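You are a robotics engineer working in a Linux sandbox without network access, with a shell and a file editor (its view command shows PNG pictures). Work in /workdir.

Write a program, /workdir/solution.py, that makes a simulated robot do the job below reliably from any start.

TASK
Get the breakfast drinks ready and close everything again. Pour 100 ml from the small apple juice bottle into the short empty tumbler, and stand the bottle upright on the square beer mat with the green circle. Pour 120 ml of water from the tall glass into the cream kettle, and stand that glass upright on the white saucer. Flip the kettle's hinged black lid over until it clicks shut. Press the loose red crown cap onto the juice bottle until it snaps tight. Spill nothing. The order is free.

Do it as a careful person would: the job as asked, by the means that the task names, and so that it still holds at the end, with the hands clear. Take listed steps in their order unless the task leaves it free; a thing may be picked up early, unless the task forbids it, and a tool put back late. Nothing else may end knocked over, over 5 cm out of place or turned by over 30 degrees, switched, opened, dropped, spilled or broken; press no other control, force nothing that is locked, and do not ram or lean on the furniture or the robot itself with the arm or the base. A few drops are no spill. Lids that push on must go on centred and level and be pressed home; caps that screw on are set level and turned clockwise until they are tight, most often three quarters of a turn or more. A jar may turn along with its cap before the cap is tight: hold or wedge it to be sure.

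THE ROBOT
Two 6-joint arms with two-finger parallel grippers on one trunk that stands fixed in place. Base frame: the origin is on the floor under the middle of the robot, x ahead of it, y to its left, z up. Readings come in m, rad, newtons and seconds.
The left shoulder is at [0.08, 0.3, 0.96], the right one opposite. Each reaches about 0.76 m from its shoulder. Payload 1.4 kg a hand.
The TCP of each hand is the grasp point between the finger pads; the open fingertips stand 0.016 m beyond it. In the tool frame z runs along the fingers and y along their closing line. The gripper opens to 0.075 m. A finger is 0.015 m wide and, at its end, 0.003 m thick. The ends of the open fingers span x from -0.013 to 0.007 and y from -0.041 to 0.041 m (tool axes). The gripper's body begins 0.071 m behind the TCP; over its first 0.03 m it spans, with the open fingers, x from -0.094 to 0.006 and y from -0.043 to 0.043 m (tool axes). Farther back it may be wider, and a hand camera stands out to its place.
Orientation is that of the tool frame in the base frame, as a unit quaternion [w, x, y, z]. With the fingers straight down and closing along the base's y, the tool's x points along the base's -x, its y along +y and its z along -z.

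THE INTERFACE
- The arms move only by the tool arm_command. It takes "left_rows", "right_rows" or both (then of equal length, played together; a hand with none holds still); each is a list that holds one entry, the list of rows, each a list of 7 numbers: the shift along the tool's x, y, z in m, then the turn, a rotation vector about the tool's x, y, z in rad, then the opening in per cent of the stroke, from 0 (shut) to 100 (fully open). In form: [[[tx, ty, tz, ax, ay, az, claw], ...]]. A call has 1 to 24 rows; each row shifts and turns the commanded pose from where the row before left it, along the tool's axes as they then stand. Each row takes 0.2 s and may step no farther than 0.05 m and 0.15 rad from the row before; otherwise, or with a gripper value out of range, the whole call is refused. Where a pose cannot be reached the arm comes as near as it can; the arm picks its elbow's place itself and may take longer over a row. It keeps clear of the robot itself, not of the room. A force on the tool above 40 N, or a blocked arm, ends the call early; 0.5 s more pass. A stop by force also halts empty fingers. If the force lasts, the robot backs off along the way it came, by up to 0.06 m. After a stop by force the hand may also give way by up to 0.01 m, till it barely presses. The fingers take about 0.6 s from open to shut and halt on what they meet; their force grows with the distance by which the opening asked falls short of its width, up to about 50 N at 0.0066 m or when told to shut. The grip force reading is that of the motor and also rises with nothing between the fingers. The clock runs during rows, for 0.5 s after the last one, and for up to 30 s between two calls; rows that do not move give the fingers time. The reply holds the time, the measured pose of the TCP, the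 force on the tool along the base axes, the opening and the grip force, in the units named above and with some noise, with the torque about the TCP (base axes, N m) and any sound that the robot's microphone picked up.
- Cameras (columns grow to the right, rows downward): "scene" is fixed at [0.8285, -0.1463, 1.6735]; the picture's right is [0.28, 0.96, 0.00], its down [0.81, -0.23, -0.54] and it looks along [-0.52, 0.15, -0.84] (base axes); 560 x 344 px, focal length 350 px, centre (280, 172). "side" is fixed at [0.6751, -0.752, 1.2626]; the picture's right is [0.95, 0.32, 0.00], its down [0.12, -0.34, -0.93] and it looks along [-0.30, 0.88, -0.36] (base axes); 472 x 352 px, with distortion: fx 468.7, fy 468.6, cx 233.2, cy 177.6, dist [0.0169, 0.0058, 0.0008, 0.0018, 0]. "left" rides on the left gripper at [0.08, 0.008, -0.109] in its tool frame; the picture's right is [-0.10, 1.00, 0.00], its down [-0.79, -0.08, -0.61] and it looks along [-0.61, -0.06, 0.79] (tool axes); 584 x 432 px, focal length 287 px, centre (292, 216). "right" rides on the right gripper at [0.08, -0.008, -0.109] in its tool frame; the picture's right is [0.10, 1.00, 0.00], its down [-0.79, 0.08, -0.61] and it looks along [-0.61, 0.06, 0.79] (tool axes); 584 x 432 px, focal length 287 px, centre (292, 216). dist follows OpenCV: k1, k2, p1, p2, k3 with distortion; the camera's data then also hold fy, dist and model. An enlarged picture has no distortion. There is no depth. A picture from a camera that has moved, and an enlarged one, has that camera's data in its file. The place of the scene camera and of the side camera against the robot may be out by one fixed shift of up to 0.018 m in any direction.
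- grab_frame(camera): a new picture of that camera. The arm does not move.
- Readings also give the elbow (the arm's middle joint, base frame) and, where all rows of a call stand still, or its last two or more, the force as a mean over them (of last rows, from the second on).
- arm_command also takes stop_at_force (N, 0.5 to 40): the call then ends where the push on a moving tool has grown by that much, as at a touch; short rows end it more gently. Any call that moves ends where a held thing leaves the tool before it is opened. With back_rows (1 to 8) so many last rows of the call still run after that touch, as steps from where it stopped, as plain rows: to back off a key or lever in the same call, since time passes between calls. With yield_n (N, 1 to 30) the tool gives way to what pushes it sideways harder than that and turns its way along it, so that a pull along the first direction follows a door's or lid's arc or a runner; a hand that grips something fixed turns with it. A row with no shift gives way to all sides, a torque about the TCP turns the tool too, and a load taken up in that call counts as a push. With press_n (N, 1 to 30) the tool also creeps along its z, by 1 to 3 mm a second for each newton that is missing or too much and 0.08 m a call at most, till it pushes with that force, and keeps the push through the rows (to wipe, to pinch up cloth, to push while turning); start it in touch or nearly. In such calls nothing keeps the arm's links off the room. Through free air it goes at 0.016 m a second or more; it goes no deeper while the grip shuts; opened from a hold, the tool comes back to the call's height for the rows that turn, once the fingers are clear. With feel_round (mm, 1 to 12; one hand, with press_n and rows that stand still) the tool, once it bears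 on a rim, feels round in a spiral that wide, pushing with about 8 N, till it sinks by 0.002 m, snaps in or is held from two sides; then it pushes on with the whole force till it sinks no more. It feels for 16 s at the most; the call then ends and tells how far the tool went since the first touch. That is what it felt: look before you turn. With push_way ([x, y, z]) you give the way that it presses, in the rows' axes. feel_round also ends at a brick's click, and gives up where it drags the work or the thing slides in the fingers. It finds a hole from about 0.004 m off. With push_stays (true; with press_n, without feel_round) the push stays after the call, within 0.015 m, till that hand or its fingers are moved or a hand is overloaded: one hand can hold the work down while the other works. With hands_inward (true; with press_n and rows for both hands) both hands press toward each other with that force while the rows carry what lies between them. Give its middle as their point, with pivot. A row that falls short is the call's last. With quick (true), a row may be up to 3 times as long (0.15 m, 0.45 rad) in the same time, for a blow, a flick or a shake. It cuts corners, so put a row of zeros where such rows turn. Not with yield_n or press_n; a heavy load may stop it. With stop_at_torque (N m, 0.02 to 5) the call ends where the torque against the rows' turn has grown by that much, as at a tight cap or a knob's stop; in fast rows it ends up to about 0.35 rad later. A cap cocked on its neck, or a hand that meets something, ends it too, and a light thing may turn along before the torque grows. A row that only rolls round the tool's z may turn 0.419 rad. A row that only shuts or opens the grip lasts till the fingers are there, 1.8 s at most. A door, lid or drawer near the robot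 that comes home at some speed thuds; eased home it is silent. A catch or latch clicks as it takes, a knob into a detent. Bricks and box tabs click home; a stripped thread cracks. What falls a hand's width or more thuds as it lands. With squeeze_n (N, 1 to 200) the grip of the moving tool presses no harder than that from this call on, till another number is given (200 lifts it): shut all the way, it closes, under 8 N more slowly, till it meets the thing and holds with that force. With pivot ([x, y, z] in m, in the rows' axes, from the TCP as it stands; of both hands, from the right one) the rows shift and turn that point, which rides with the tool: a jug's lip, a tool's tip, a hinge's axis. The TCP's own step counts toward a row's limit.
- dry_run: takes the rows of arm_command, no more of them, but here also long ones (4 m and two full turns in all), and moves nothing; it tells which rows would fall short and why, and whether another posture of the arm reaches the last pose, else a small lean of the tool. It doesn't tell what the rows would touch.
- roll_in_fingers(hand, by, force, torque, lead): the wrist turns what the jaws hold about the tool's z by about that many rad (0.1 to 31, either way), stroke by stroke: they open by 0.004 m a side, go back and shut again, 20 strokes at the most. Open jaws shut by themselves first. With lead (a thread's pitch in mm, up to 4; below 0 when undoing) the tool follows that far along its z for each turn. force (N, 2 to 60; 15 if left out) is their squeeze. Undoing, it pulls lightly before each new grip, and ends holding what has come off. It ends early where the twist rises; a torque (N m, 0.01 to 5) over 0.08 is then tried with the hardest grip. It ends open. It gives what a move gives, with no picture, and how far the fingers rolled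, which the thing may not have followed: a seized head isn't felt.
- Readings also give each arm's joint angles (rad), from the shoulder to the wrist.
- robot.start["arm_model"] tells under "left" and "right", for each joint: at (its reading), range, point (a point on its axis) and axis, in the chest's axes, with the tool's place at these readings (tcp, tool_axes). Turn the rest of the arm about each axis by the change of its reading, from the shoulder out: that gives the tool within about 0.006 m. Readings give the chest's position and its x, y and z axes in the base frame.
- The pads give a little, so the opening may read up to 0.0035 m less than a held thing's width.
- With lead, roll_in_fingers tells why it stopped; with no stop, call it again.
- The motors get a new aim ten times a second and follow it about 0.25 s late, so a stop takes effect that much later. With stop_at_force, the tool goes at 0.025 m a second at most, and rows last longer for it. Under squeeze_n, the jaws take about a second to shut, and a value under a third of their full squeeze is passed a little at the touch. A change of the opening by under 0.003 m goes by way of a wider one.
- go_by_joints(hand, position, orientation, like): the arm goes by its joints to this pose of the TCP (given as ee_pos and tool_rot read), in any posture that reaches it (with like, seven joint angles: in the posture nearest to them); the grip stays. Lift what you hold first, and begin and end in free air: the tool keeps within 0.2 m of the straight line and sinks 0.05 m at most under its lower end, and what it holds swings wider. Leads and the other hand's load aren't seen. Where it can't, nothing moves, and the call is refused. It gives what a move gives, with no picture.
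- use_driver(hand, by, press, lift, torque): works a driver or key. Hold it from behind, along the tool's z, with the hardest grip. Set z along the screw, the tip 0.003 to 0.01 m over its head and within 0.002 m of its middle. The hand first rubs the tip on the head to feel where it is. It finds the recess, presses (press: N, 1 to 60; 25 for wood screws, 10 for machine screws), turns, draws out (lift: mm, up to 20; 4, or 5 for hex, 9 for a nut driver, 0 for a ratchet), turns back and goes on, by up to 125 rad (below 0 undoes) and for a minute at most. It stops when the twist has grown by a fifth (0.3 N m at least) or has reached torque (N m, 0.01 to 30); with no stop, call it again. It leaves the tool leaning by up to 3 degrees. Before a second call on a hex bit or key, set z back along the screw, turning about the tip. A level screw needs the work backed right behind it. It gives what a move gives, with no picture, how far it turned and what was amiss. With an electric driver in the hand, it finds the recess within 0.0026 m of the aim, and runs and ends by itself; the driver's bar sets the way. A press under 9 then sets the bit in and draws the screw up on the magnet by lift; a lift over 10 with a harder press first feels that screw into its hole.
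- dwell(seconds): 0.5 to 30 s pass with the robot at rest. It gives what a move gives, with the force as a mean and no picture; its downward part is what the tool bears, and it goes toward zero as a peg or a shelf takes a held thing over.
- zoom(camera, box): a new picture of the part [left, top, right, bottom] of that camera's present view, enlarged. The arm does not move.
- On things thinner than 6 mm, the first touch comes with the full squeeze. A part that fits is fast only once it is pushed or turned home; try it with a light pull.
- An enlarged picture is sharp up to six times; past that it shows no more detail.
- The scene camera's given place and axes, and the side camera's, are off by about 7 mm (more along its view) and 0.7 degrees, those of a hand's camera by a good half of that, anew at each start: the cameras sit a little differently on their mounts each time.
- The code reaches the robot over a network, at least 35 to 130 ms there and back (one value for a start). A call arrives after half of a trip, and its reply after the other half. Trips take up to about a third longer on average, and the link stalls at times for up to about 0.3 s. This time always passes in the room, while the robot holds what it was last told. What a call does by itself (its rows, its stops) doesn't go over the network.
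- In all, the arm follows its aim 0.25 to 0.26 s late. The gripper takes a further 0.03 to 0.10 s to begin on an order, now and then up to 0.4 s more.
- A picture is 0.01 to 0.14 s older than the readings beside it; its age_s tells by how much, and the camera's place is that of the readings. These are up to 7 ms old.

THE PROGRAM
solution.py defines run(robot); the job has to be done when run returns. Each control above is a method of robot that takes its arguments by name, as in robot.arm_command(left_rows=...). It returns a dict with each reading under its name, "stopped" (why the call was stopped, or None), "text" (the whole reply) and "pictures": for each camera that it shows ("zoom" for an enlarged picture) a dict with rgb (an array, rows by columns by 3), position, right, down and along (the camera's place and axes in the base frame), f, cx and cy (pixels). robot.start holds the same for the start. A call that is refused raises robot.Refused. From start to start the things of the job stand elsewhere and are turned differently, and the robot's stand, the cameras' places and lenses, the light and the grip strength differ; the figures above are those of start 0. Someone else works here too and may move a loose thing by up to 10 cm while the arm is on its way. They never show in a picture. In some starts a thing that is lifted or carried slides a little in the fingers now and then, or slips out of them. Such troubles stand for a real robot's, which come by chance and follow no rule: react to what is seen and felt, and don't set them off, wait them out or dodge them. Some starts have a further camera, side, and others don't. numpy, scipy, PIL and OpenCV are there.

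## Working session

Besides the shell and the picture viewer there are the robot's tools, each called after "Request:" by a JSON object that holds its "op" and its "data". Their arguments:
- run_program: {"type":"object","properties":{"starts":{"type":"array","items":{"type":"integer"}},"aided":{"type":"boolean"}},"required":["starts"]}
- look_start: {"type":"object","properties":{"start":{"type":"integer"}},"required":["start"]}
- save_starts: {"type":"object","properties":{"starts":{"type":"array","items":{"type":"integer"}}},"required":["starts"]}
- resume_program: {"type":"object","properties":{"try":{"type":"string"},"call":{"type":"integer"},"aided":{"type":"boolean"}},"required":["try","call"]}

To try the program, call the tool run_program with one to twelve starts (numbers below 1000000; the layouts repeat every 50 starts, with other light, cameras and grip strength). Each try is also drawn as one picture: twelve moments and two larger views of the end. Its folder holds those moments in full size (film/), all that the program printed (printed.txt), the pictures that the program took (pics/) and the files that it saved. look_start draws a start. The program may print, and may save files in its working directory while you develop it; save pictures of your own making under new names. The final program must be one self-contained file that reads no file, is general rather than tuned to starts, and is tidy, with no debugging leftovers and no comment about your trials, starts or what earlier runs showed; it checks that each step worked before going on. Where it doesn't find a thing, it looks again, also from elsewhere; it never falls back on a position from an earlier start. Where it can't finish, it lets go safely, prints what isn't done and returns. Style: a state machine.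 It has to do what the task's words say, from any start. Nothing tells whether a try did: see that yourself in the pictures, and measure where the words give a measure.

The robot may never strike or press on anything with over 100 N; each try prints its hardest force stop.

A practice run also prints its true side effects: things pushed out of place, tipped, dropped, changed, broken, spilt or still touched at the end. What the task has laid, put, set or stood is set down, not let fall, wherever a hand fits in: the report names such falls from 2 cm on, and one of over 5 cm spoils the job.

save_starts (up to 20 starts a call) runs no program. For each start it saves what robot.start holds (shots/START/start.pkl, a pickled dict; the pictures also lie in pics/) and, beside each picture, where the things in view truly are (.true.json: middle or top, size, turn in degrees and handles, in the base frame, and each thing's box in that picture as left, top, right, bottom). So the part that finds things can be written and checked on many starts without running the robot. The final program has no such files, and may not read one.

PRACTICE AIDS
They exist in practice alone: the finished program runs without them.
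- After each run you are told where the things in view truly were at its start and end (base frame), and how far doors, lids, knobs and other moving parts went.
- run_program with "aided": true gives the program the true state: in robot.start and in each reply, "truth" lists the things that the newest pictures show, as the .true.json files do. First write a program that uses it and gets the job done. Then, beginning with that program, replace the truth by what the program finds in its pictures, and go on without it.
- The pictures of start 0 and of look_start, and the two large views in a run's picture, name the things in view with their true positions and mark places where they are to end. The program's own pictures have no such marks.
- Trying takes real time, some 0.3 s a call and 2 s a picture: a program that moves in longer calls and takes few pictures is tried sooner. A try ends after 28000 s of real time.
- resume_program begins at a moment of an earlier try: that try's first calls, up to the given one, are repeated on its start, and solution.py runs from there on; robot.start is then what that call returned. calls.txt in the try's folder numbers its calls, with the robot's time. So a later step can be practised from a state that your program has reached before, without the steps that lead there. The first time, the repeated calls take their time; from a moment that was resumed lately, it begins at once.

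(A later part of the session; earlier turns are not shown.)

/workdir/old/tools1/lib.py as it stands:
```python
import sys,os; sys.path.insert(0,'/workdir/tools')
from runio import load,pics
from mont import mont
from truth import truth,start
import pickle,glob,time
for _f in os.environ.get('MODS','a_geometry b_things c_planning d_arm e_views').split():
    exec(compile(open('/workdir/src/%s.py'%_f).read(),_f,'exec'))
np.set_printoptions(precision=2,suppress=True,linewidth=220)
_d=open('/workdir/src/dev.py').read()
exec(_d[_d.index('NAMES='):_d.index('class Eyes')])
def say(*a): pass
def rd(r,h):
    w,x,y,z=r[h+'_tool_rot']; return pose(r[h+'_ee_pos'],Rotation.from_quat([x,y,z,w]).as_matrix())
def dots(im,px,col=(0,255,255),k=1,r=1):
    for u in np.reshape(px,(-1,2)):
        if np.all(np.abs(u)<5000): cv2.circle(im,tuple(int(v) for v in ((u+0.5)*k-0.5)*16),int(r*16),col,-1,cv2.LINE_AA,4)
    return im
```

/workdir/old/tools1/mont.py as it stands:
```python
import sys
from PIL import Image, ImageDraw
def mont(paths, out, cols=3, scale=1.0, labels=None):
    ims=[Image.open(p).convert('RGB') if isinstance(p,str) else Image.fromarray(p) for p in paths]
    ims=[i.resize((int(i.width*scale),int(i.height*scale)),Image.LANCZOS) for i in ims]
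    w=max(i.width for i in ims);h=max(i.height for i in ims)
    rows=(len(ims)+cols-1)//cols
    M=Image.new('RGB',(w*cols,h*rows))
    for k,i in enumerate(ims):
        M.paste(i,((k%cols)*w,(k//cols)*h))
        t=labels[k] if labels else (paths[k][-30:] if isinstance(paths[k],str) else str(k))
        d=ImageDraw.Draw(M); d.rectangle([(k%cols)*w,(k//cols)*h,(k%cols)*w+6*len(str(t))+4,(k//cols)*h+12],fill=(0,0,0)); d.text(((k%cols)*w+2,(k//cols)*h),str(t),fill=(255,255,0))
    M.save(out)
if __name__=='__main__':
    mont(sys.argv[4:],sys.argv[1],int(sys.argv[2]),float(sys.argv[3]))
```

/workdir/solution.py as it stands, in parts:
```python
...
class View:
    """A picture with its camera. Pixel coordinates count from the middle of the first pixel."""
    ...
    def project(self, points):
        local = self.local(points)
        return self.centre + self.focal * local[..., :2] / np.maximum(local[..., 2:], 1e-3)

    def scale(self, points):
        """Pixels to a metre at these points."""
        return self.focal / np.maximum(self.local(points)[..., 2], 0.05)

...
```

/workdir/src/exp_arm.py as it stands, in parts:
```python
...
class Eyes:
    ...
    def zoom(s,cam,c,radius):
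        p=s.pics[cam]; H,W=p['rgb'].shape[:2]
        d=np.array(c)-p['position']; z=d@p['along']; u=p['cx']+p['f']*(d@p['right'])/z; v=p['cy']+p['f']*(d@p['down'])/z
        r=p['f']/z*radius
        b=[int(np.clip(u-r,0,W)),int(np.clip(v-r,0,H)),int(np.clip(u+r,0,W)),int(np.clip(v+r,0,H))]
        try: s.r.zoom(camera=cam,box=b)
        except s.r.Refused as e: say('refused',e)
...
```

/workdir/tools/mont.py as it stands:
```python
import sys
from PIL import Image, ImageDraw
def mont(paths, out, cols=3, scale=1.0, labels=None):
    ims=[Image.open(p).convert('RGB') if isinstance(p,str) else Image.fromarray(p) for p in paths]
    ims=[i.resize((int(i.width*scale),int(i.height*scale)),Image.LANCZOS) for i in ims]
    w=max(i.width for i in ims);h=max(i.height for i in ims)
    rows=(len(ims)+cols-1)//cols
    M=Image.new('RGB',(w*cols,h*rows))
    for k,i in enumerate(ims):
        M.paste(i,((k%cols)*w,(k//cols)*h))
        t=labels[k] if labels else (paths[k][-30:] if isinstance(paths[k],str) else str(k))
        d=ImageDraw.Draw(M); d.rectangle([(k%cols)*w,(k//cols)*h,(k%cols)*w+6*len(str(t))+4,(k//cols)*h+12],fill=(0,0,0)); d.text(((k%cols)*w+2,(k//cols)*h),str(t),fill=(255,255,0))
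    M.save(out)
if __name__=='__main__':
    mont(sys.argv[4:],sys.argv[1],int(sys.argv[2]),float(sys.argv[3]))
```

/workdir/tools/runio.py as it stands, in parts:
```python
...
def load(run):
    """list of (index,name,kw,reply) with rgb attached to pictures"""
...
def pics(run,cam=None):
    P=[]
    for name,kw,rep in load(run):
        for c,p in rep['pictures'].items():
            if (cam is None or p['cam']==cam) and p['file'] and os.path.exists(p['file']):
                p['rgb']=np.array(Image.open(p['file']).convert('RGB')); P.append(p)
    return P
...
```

View /workdir/view/m.png

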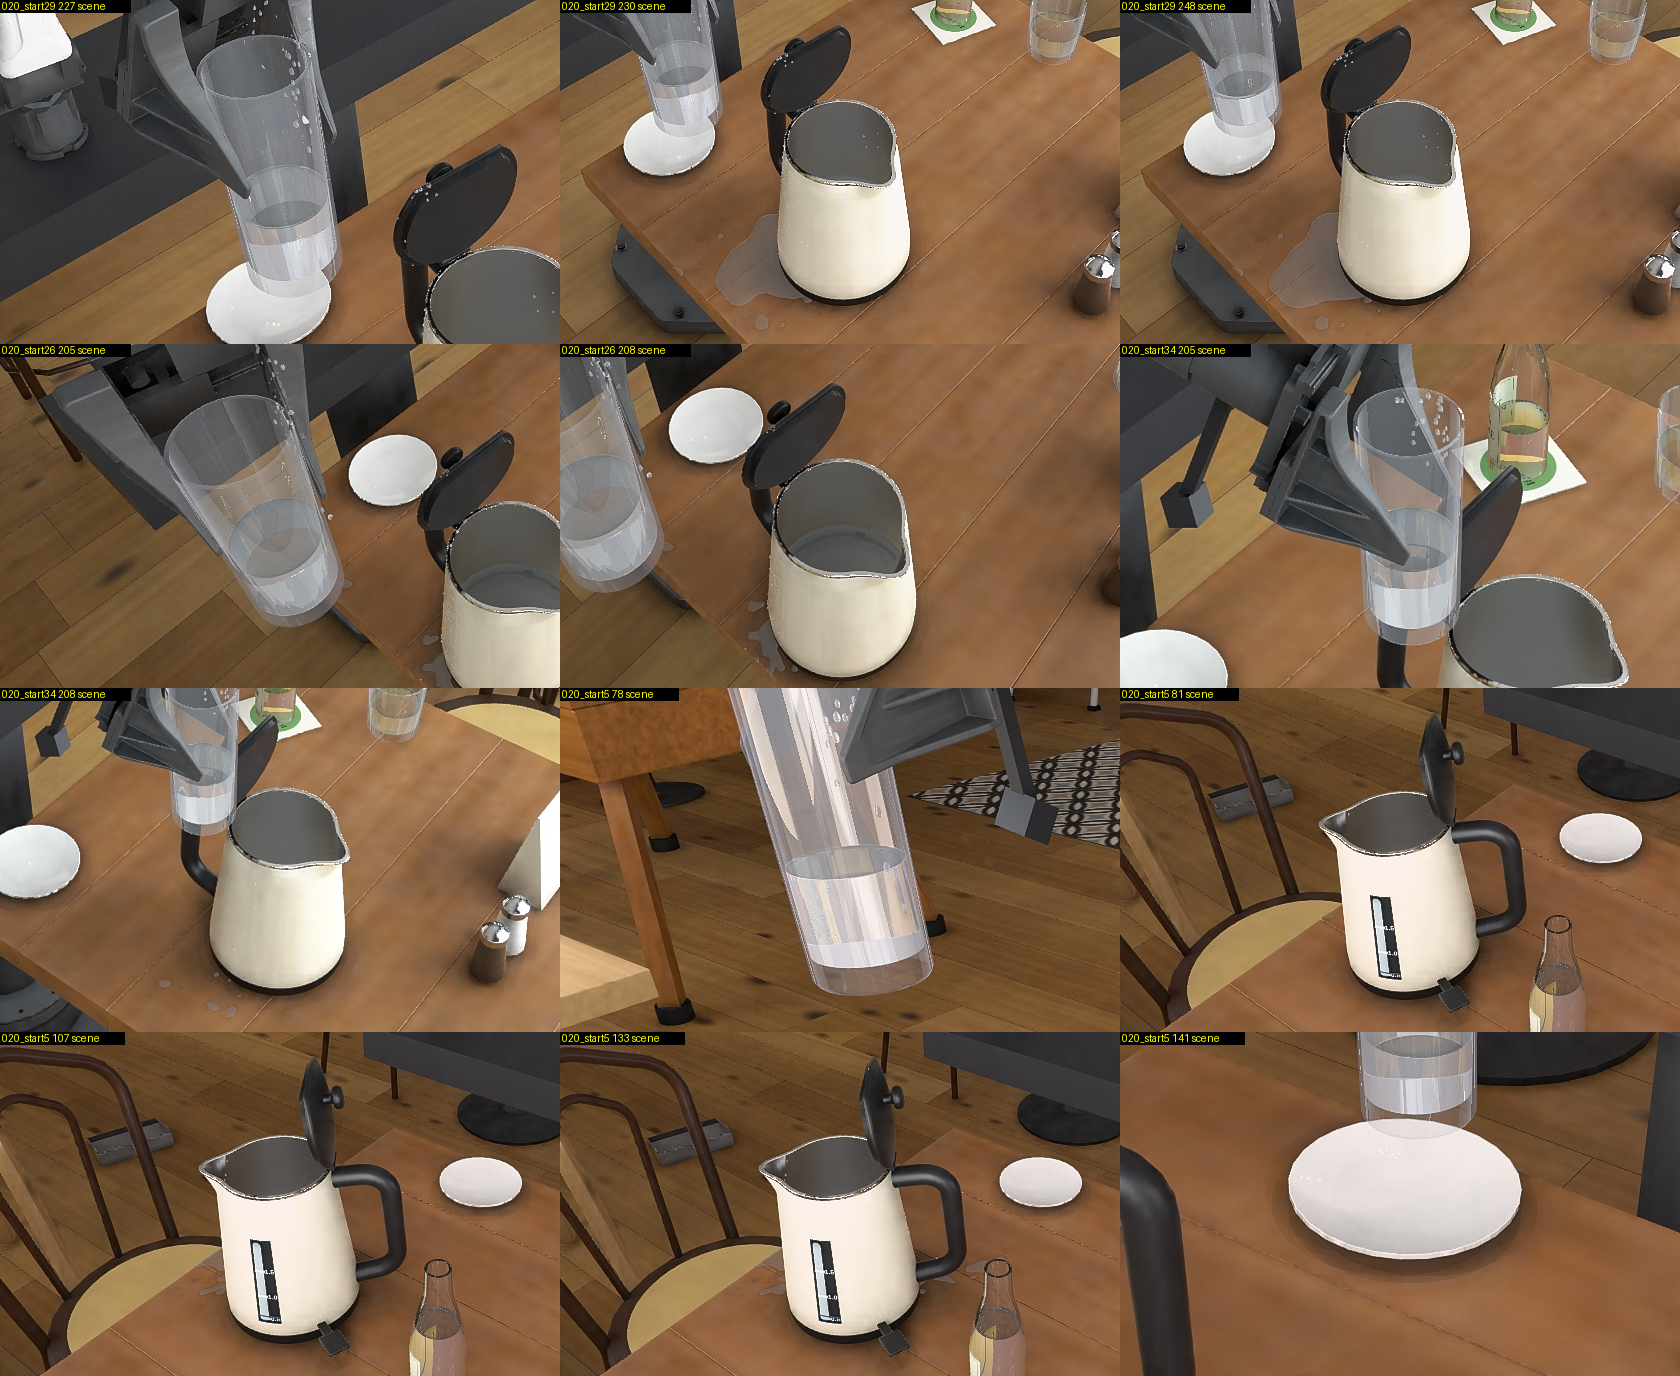

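```bash
cd /workdir && grep -n "" runs/020_start29/calls.txt | sed -n 1,4p | cut -c1-200; grep -n "" runs/020_start29/calls.txt | sed -n 218,232p | cut -c1-160; cat src/exp12.py; cat tools/build.sh; python3 - <<'E'
import sys; sys.path.insert(0,'/workdir/tools')
from runio import load
L=load('020_start29')
for i in range(214,231): print(i,L[i][0],{k:(len(v[0]) if 'rows' in k else v) for k,v in L[i][1].items() if k not in('like','orientation')},L[i][2].get('time'))
E
```

```text
1:1 3.2 s arm_command
2:2 4.0 s go_by_joints
3:3 7.3 s arm_command
4:4 8.1 s go_by_joints
218:218 278.2 s zoom
219:219 279.3 s go_by_joints
220:220 280.1 s go_by_joints
221:221 281.0 s go_by_joints
222:222 281.8 s go_by_joints
223:223 281.9 s grab_frame
224:224 286.9 s arm_command
225:225 289.9 s arm_command
226:226 290.1 s grab_frame
227:227 290.2 s zoom
228:228 291.8 s dwell
229:229 292.0 s zoom
230:230 292.2 s zoom
231:231 292.5 s zoom
232:232 292.7 s zoom
SURVEY = {"left": rad([[34, 22, 80, 76, -58, -91], [1, 26, 63, 74, -38, -108], [-12, -12, 103, 74, -35, -51],
                       [-16, -8, 98, 73, 20, 41], [-31, 5, 76, 73, 8, 104]]),
          "right": rad([[15, 17, 54, 74, -4, -78], [38, 22, 45, 76, -8, -75], [77, -3, 110, 76, -31, -53],
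                        [18, 9, 82, 78, 49, 17], [14, 19, 63, 74, 44, 107]])}
def run(robot):
    robot=Rec(robot); A={h:Arm(robot,h) for h in SIDE}
    for h,a in A.items():
        a.claw=0; a.follow([shifted(a.goal,[-0.08,0,0.1]),a.chain.tool(PARKED[h])]); a.anchor()
    v=View(robot.grab_frame(camera='scene')['pictures']['scene']); W=things_of(robot.T)
    for n,f in W.items():
        hgt={'kettle':0.28}.get(n,VESSELS[n].height if n in VESSELS else 0)
        c=f[:3,3]+hgt/2*UP; u=v.project(c); r=v.scale(c)*{'kettle':0.19,'bottle':0.12,'glass':0.11,'tumbler':0.1}.get(n,0.1)
        b=np.clip([u[0]-r,u[1]-r,u[0]+r,u[1]+r],0,np.tile(v.size,2)).astype(int).tolist()
        try: robot.zoom(camera='scene',box=b)
        except robot.Refused as e: say(n,e)
    for h,a in A.items():
        for q in SURVEY[h]:
            a.swing_to(q); robot.grab_frame(camera=h)
        a.swing_to(PARKED[h])
    robot.grab_frame(camera='scene')
#!/bin/bash
cd /workdir/src; cat "$@" > /workdir/solution.py; python3 -m py_compile /workdir/solution.py
214 zoom {'camera': 'scene', 'box': [288, 107, 365, 184]} None
215 arm_command {'right_rows': 21} 274.9
216 zoom {'camera': 'scene', 'box': [177, 163, 356, 342]} None
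217 arm_command {'right_rows': 12} 278.1
218 zoom {'camera': 'scene', 'box': [177, 163, 356, 342]} None
219 go_by_joints {'hand': 'right', 'position': [0.5851136354947649, -0.28154090106992935, 1.1924906630432712]} 279.3
220 go_by_joints {'hand': 'right', 'position': [0.5883168813473239, -0.2761984767352378, 1.1694027611314586]} 280.1
221 go_by_joints {'hand': 'right', 'position': [0.5876626925839843, -0.2721625090734783, 1.154600200574868]} 281.0
222 go_by_joints {'hand': 'right', 'position': [0.5881894983136736, -0.27218313912728803, 1.1525707165347538]} 281.8
223 grab_frame {'camera': 'right'} None
224 arm_command {'right_rows': 21} 286.9
225 arm_command {'right_rows': 12} 289.9
226 grab_frame {'camera': 'right'} None
227 zoom {'camera': 'scene', 'box': [116, 121, 248, 252]} None
228 dwell {'seconds': 1.0} 291.8
229 zoom {'camera': 'scene', 'box': [117, 121, 248, 253]} None
230 zoom {'camera': 'scene', 'box': [177, 163, 356, 342]} None
```

```bash
cd /workdir && cp solution.py old/solution_020.py && cat > /tmp/mkexp.py <<'E'
import sys; sys.path.insert(0,'/workdir/tools')
from lib import *
L=load('020_start29'); rows=L[224][1]['right_rows'][0]; back=L[225][1]['right_rows'][0]
v=View('scene',[p for p in pics('020_start29') if p['i']==0 and p['cam']=='scene'][0])
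c=np.array([0.59,-0.24,1.07]); u=v.project(c); r=v.scale(c)*0.13
box=np.clip([u[0]-r*1.3,u[1]-r,u[0]+r*1.3,u[1]+r*1.2],0,np.tile(v.size,2)).astype(int).tolist(); print(box)
open('/workdir/solution.py','w').write('''
ROWS=%r
BACK=%r
def run(robot):
    def z():
        r=robot.zoom(camera='scene',box=%r)
    z()
    r=robot.arm_command(right_rows=[ROWS[:4]]); print(r['time'])
    for k in range(9): z()
    r=robot.arm_command(right_rows=[ROWS[16:]]); print(r['time'])
    z(); z()
    r=robot.arm_command(right_rows=[BACK]); print(r['time'])
    z()
    robot.zoom(camera='scene',box=[177,163,356,342])
'''%(rows,back,box))
print(np.round(rows,3))
E
OMP_NUM_THREADS=1 python3 /tmp/mkexp.py
```

```text
[151, 137, 334, 292]
[[ 0.   -0.   -0.    0.04  0.   -0.09  0.  ]
 [ 0.   -0.   -0.    0.04  0.   -0.09  0.  ]
 [-0.   -0.   -0.    0.04 -0.   -0.09  0.  ]
 [-0.   -0.   -0.    0.03 -0.   -0.09  0.  ]
 [ 0.    0.    0.   -0.    0.   -0.    0.  ]
 [ 0.    0.    0.   -0.    0.   -0.    0.  ]
 [ 0.    0.    0.   -0.    0.   -0.    0.  ]
 [ 0.    0.    0.   -0.    0.   -0.    0.  ]
 [ 0.    0.    0.   -0.    0.   -0.    0.  ]
 [ 0.    0.    0.   -0.    0.   -0.    0.  ]
 [ 0.    0.    0.   -0.    0.   -0.    0.  ]
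 [ 0.    0.    0.   -0.    0.   -0.    0.  ]
 [ 0.    0.    0.   -0.    0.   -0.    0.  ]
 [ 0.    0.    0.   -0.    0.   -0.    0.  ]
 [ 0.    0.    0.   -0.    0.   -0.    0.  ]
 [ 0.    0.    0.   -0.    0.   -0.    0.  ]
 [ 0.   -0.01  0.   -0.04 -0.01  0.13  0.  ]
 [ 0.    0.    0.   -0.05  0.    0.11  0.  ]
 [-0.    0.    0.   -0.05 -0.    0.11  0.  ]
 [-0.01 -0.02  0.   -0.05 -0.    0.11  0.  ]
 [-0.01 -0.01  0.   -0.06  0.01  0.09  0.  ]]
```

Request:
{"op": "resume_program", "data": {"try": "020_start29", "call": 222, "aided": true}}

```text
start 29: the program ran to its end; ended at 288 s after 17 calls; force stops 0; side effects: spilled 15 ml or g; cocktail glass is still touched; something was spilt; picture: runs/021_start29/film.png
truly, at the start (base frame, m): apple juice bottle middle [0.602, 0.188, 0.841], turned -169.0 degrees; whisky tumbler middle [0.553, 0.284, 0.79], turned 91.0 degrees; beer mat middle [0.402, 0.234, 0.747], turned 163.0 degrees; highball glass middle [0.62, -0.028, 0.821], turned -14.0 degrees; kettle middle [0.561, -0.178, 0.844], turned 176.0 degrees; left saucer middle [0.31, -0.232, 0.753], turned 84.0 degrees; kettle lid middle [0.539, -0.176, 1.002], turned to 81.8 degrees (shut 0.0, open 82.0); crown cap middle [0.35, 0.06, 0.75], turned 90.0 degrees; kettle switch middle [0.544, -0.079, 0.768], turned to 0.0 degrees (shut 0.0, open 14.0)
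truly, at the end (base frame, m): apple juice bottle middle [0.401, 0.234, 0.843], turned -177.0 degrees; whisky tumbler middle [0.553, 0.284, 0.79], turned 91.0 degrees; beer mat middle [0.402, 0.234, 0.747], turned 163.0 degrees; highball glass middle [0.588, -0.35, 1.186], turned 9.0 degrees; kettle middle [0.561, -0.178, 0.844], turned 176.0 degrees; left saucer middle [0.31, -0.232, 0.753], turned 84.0 degrees; kettle lid middle [0.539, -0.176, 1.002], turned to 81.8 degrees (shut 0.0, open 82.0); crown cap middle [0.404, 0.233, 0.941], turned 120.0 degrees
truly, parts that move: kettle lid turns from 0 (shut) to 82 (open) degrees: 81.8 at the start, 81.8 to 81.8 on the way, 81.8 at the end; kettle switch turns from 0 (shut) to 14 (open) degrees: 0 at the start, 0 to 0 on the way, 0 at the end
282.2
284.9
288.1
```

```bash
cd /workdir && python3 tools/mont.py view/m.png 4 0.85 $(ls runs/021_start29/pics/*zoom.png | head -12); ls runs/021_start29/pics/*zoom.png | wc -l; tail -18 runs/021_start29/calls.txt | tr '\n' ';'
```

```text
14
222 280.6 s go_by_joints;223 280.7 s zoom;224 282.2 s arm_command;225 282.3 s zoom;226 282.4 s zoom;227 282.5 s zoom;228 282.6 s zoom;229 282.8 s zoom;230 282.9 s zoom;231 283.0 s zoom;232 283.1 s zoom;233 283.2 s zoom;234 284.9 s arm_command;235 285.0 s zoom;236 285.1 s zoom;237 288.1 s arm_command;238 288.2 s zoom;239 288.3 s zoom;
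```

View /workdir/view/m.png

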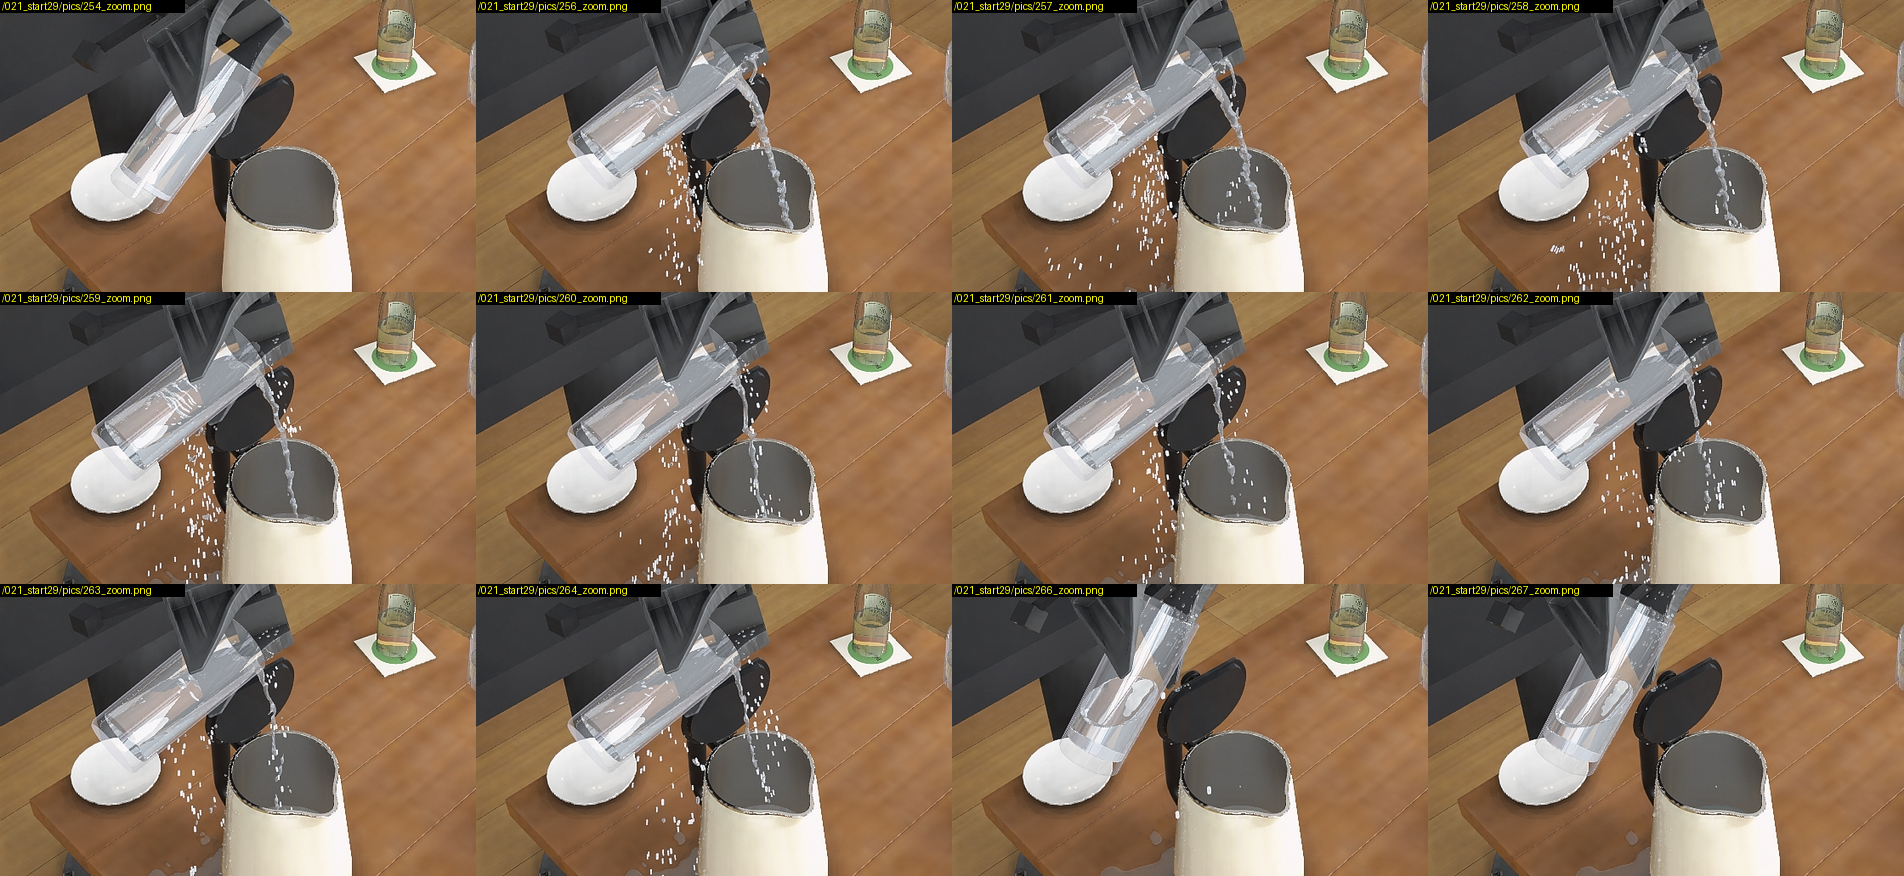

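```bash
cd /workdir && ls runs/020_start5/pics | head -8 | tr '\n' ' '; cat > /tmp/mkexp.py <<'E'
import sys; sys.path.insert(0,'/workdir/tools')
from lib import *
run,call=sys.argv[1],int(sys.argv[2]); c=np.array(eval(sys.argv[3])); hand=sys.argv[4]
L=load(run); rows=L[call][1][hand+'_rows'][0]; back=L[call+1][1][hand+'_rows'][0]
boxes={}
for p in pics(run):
    if p['i']==0 and p['cam'] in('scene','side'):
        v=View(p['cam'],p); u=v.project(c); r=v.scale(c)*0.15
        boxes[p['cam']]=np.clip([u[0]-r*1.3,u[1]-r,u[0]+r*1.3,u[1]+r*1.2],0,np.tile(v.size,2)).astype(int).tolist()
print(boxes)
open('/workdir/solution.py','w').write('''
ROWS=%r
BACK=%r
B=%r
H=%r
def run(robot):
    def z():
        for c,b in B.items(): robot.zoom(camera=c,box=b)
    r=robot.arm_command(**{H:[ROWS[:4]]}); print(r['time'])
    for k in range(8//len(B)): z()
    r=robot.arm_command(**{H:[ROWS[16:]]}); print(r['time'])
    z()
    r=robot.arm_command(**{H:[BACK]}); print(r['time'])
    z()
'''%(rows,back,boxes,hand+'_rows'))
E
OMP_NUM_THREADS=1 python3 /tmp/mkexp.py 020_start5 101 "[0.64,-0.17,1.03]" right
```

```text
000_left.json 000_left.png 000_right.json 000_right.png 000_scene.json 000_scene.png 000_side.json 000_side.png {'scene': [78, 53, 277, 221], 'side': [67, 75, 212, 198]}
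```

Request:
{"op": "resume_program", "data": {"try": "020_start5", "call": 100, "aided": true}}

```text
start 5: the program ran to its end; ended at 159 s after 15 calls; force stops 0; side effects: cocktail glass is still touched; picture: runs/022_start5/film.png
truly, at the start (base frame, m): apple juice bottle middle [0.667, 0.086, 0.841], turned 19.0 degrees; whisky tumbler middle [0.694, 0.211, 0.79], turned -106.0 degrees; beer mat middle [0.486, 0.241, 0.747], turned -104.0 degrees; highball glass middle [0.537, 0.128, 0.821], turned 74.0 degrees; kettle middle [0.621, -0.121, 0.844], turned 128.0 degrees; left saucer middle [0.322, -0.082, 0.753], turned 18.0 degrees; kettle lid middle [0.607, -0.104, 1.002], turned to 81.8 degrees (shut 0.0, open 82.0); crown cap middle [0.35, 0.11, 0.75], turned 90.0 degrees; kettle switch middle [0.683, -0.043, 0.768], turned to 0.0 degrees (shut 0.0, open 14.0); table menu middle [0.82, 0.19, 0.816], turned -90.0 degrees
truly, at the end (base frame, m): apple juice bottle middle [0.667, 0.086, 0.841], turned 19.0 degrees; whisky tumbler middle [0.694, 0.211, 0.79], turned -106.0 degrees; beer mat middle [0.486, 0.241, 0.747], turned -104.0 degrees; highball glass middle [0.669, -0.31, 1.184], turned 39.0 degrees; kettle middle [0.621, -0.121, 0.844], turned 128.0 degrees; left saucer middle [0.322, -0.082, 0.753], turned 18.0 degrees; kettle lid middle [0.607, -0.104, 1.002], turned to 81.8 degrees (shut 0.0, open 82.0)
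truly, parts that move: kettle lid turns from 0 (shut) to 82 (open) degrees: 81.8 at the start, 81.8 to 81.8 on the way, 81.8 at the end; kettle switch turns from 0 (shut) to 14 (open) degrees: 0 at the start, 0 to 0 on the way, 0 at the end
152.2
155.0
158.3
```

```bash
cd /workdir && python3 tools/mont.py view/m.png 4 0.8 $(ls runs/022_start5/pics/*zoom.png | head -12)
```

```text
(no output)
```

View /workdir/view/m.png

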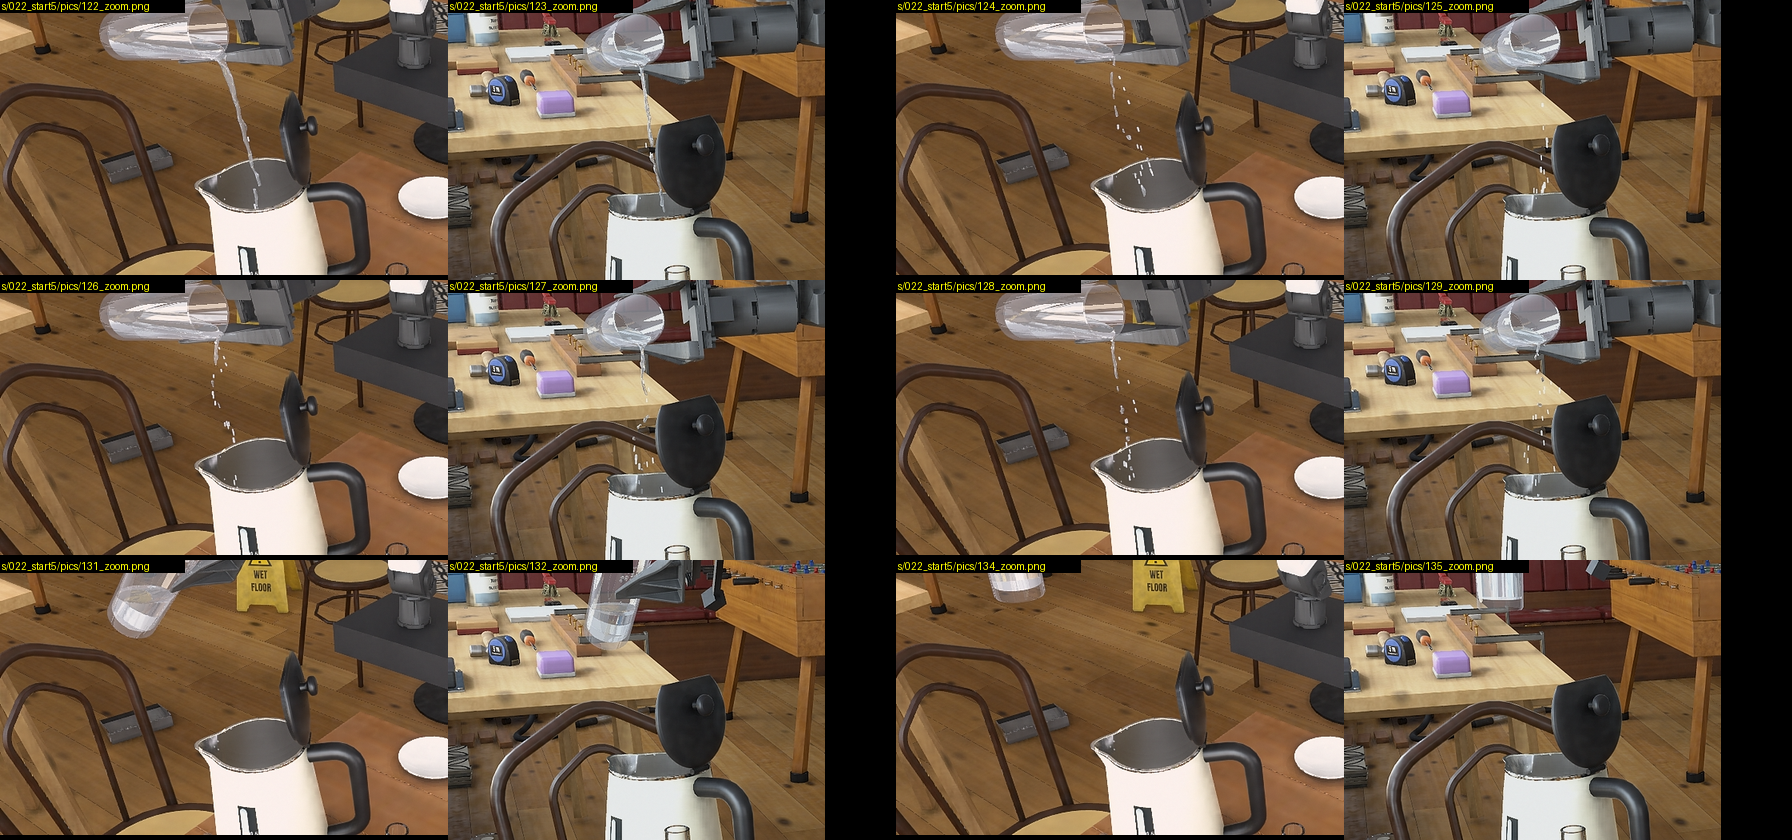

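```bash
cd /workdir && OMP_NUM_THREADS=1 python3 /tmp/mkexp.py 020_start5 127 "[0.64,-0.15,1.0]" right && sed -i 's/ROWS\[:4\]/ROWS[:3]/; s/    for k in range(8\/\/len(B)): z()/    z(); robot.arm_command(**{H:[ROWS[3:4]]}); z(); z(); z()/' solution.py
```

```text
{'scene': [88, 70, 285, 236], 'side': [69, 87, 215, 211]}
```

Request:
{"op": "resume_program", "data": {"try": "020_start5", "call": 126, "aided": true}}

```text
start 5: the program ran to its end; ended at 191 s after 16 calls; force stops 0; side effects: cocktail glass is still touched; picture: runs/023_start5/film.png
truly, at the start (base frame, m): apple juice bottle middle [0.667, 0.086, 0.841], turned 19.0 degrees; whisky tumbler middle [0.694, 0.211, 0.79], turned -106.0 degrees; beer mat middle [0.486, 0.241, 0.747], turned -104.0 degrees; highball glass middle [0.537, 0.128, 0.821], turned 74.0 degrees; kettle middle [0.621, -0.121, 0.844], turned 128.0 degrees; left saucer middle [0.322, -0.082, 0.753], turned 18.0 degrees; kettle lid middle [0.607, -0.104, 1.002], turned to 81.8 degrees (shut 0.0, open 82.0); crown cap middle [0.35, 0.11, 0.75], turned 90.0 degrees; kettle switch middle [0.683, -0.043, 0.768], turned to 0.0 degrees (shut 0.0, open 14.0); table menu middle [0.82, 0.19, 0.816], turned -90.0 degrees
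truly, at the end (base frame, m): apple juice bottle middle [0.667, 0.086, 0.841], turned 19.0 degrees; whisky tumbler middle [0.694, 0.211, 0.79], turned -106.0 degrees; beer mat middle [0.486, 0.241, 0.747], turned -104.0 degrees; highball glass middle [0.669, -0.311, 1.178], turned 39.0 degrees; kettle middle [0.621, -0.121, 0.844], turned 128.0 degrees; left saucer middle [0.322, -0.082, 0.753], turned 18.0 degrees; kettle lid middle [0.607, -0.104, 1.002], turned to 81.8 degrees (shut 0.0, open 82.0)
truly, parts that move: kettle lid turns from 0 (shut) to 82 (open) degrees: 81.8 at the start, 81.8 to 81.8 on the way, 81.8 at the end; kettle switch turns from 0 (shut) to 14 (open) degrees: 0 at the start, 0 to 0 on the way, 0 at the end
183.5
187.1
190.4
```

```bash
cd /workdir; python3 tools/mont.py view/m.png 4 0.8 $(ls runs/023_start5/pics/*zoom.png | head -12)
```

```text
(no output)
```

View /workdir/view/m.png

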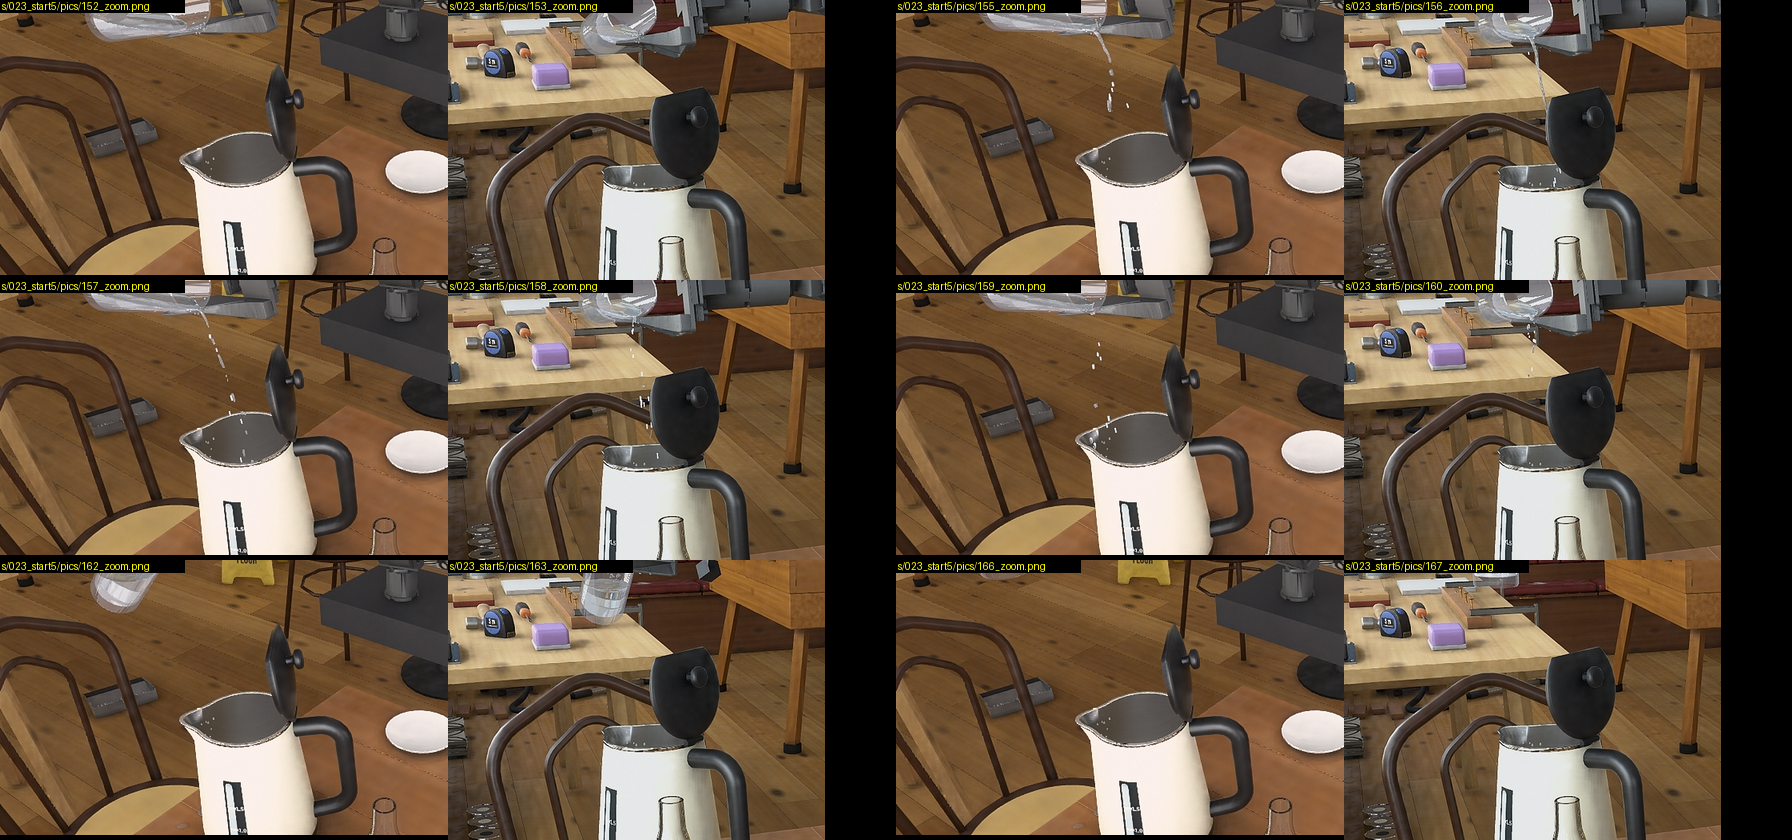

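```bash
cd /workdir && cat tools/plantest.py; cat /tmp/p1.py; cat tools/truth.py
```

```text
exec(open('/workdir/tools/lib.py').read())
class Fake:
    def __init__(s,n): s.start=start(n)
def setup(n):
    J=Job(Fake(n)); T=J.table
    for h,a in J.arms.items(): a.motors=PARKED[h]; a.goal=a.tool; a.width=a.opening=0.0
    for k,f in things_of(truth(n)).items(): f[2,3]=TABLE_Z; T.note(k,f)
    return J,T
def leg(T,h,a,b,balls,load=NO_BALLS):
    sp=T.space(h); p=sp.route(a,b,balls,load)
    return 'NONE' if p is None else '%d'%(sp.room(p,balls,load).min()*1e3)
if __name__=='__main__':
  for n in range(int(sys.argv[1]),35,int(sys.argv[2])):
    t0=time.time(); J,T=setup(n); J.order_parts(); line='%2d'%n
    for part in J.to_do[1:]:
        if part in J.drinks:
            d=J.drinks[part]; m,h,g=plan_transfer(T,d); park=J.arms[h].goal
            t1,a1,m1=plan_stand(T.space(h,[part]),part,T.place(part),g); r=[leg(T,h,park,shifted(t1,a1),hand_balls())]; T.things.pop(part)
            P=plan_pour(T.space(h),d,T.place(d.receiver),g); m2=P.merit; up=(P.vessel_pose(np.zeros(1))@np.linalg.inv(g))[0]
            t3,a3,m3=plan_stand(T.space(h,[d.stand]),part,T.seat(d.stand),g); hb,ld=hand_balls(0.06),balls_in_hand(part,g)
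            r+=[leg(T,h,shifted(t1,HOVER*UP),up,hb,ld),leg(T,h,up,shifted(t3,HOVER*UP),hb,ld)]; T.note(part,pose(T.seat(d.stand))); r.append(leg(T,h,shifted(t3,a3),park,hand_balls()))
            line+=' | %s%s p%2.0f %2.0f %2.0f %2.0f t%4.0f g%3.0f [%s]'%(part[0],h[0],np.degrees(np.arcsin(-g[2,2])),m1*1e3,m2*1e3,m3*1e3,np.degrees(P.turn),P.gap*1e3,' '.join(r))
        elif part=='cap':
            m,h,g=plan_capping(T); (t1,m1),(t2,m2)=plan_cap(T.space(h,['cap']),T.place('cap'),g),plan_cap(T.space(h,['cap','bottle']),T.place('bottle')+0.19*UP,g); park=J.arms[h].goal; hb=hand_balls(0.05)
            r=[leg(T,h,park,shifted(t1,0.05*UP),hb)]; T.things.pop('cap'); r+=[leg(T,h,shifted(t1,0.05*UP),shifted(t2,0.045*UP),hb),leg(T,h,shifted(t2,0.04*UP),park,hb)]
            line+=' | c%s p%2.0f %2.0f %2.0f [%s]'%(h[0],np.degrees(np.arccos(-g[2,2])),m1*1e3,m2*1e3,' '.join(r))
        else:
            K=T.things['kettle']; c,m,h=max([(*plan_lid(T.space(h,['lid']),K),h) for h in SIDE],key=lambda x:x[1]); park=J.arms[h].goal
            r=[leg(T,h,park,lid_stroke(K,c,LID_BEHIND),hand_balls(0))]; T.lid_angle=0.0; r.append(leg(T,h,lid_stroke(K,c,rad(70)),park,hand_balls(0)))
            line+=' | l%s %2.0f [%s]'%(h[0],m*1e3,' '.join(r))
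    print(line,'%.0fs'%(time.time()-t0),flush=True)
__name__='x'
exec(open('/workdir/tools/plantest.py').read())
for n in map(int,sys.argv[1:]):
    J,T=setup(n); d=J.drinks['glass']; name='glass'; T.things['bottle']=pose(T.seat('mat'))
    for hand in SIDE:
        free, at_stand = T.space(hand, [name]), T.space(hand, [name, d.stand])
        for pitch,height in GRIPS[name]+[(55,0.12),(65,0.125),(0,0.12)]:
            grip=side_grip(rad(pitch),height)
            ends=[plan_stand(free,name,T.place(name),grip)[2],plan_stand(at_stand,name,T.seat(d.stand),grip)[2]]
            P=plan_pour(free,d,T.place('kettle'),grip)
            tilts=np.array([0,d.ready_tilt/2,d.ready_tilt,rad(70),d.most_tilt]); tools=P.vessel_pose(tilts)@np.linalg.inv(grip)
            print(n,hand[0],pitch,height,'ends',mm(ends),'pour %.0f'%(P.merit*1e3),'way %.0f turn %.0f gap %.0f'%(np.degrees(P.way),np.degrees(P.turn),P.gap*1e3),'room',(free.room(tools,hand_balls(0.06),balls_in_hand(name,grip))*1e3).round(),'slack',free.chain.solve(tools)[1].round(2))
import json,pickle,glob
import numpy as np
def truth(s):
    T={}
    for f in glob.glob(f'/workdir/shots/{s}/pics/*.true.json'):
        for t in json.load(open(f))['things']: T[t['name']]=t
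    return T
def start(s): return pickle.load(open(f'/workdir/shots/{s}/start.pkl','rb'))
```

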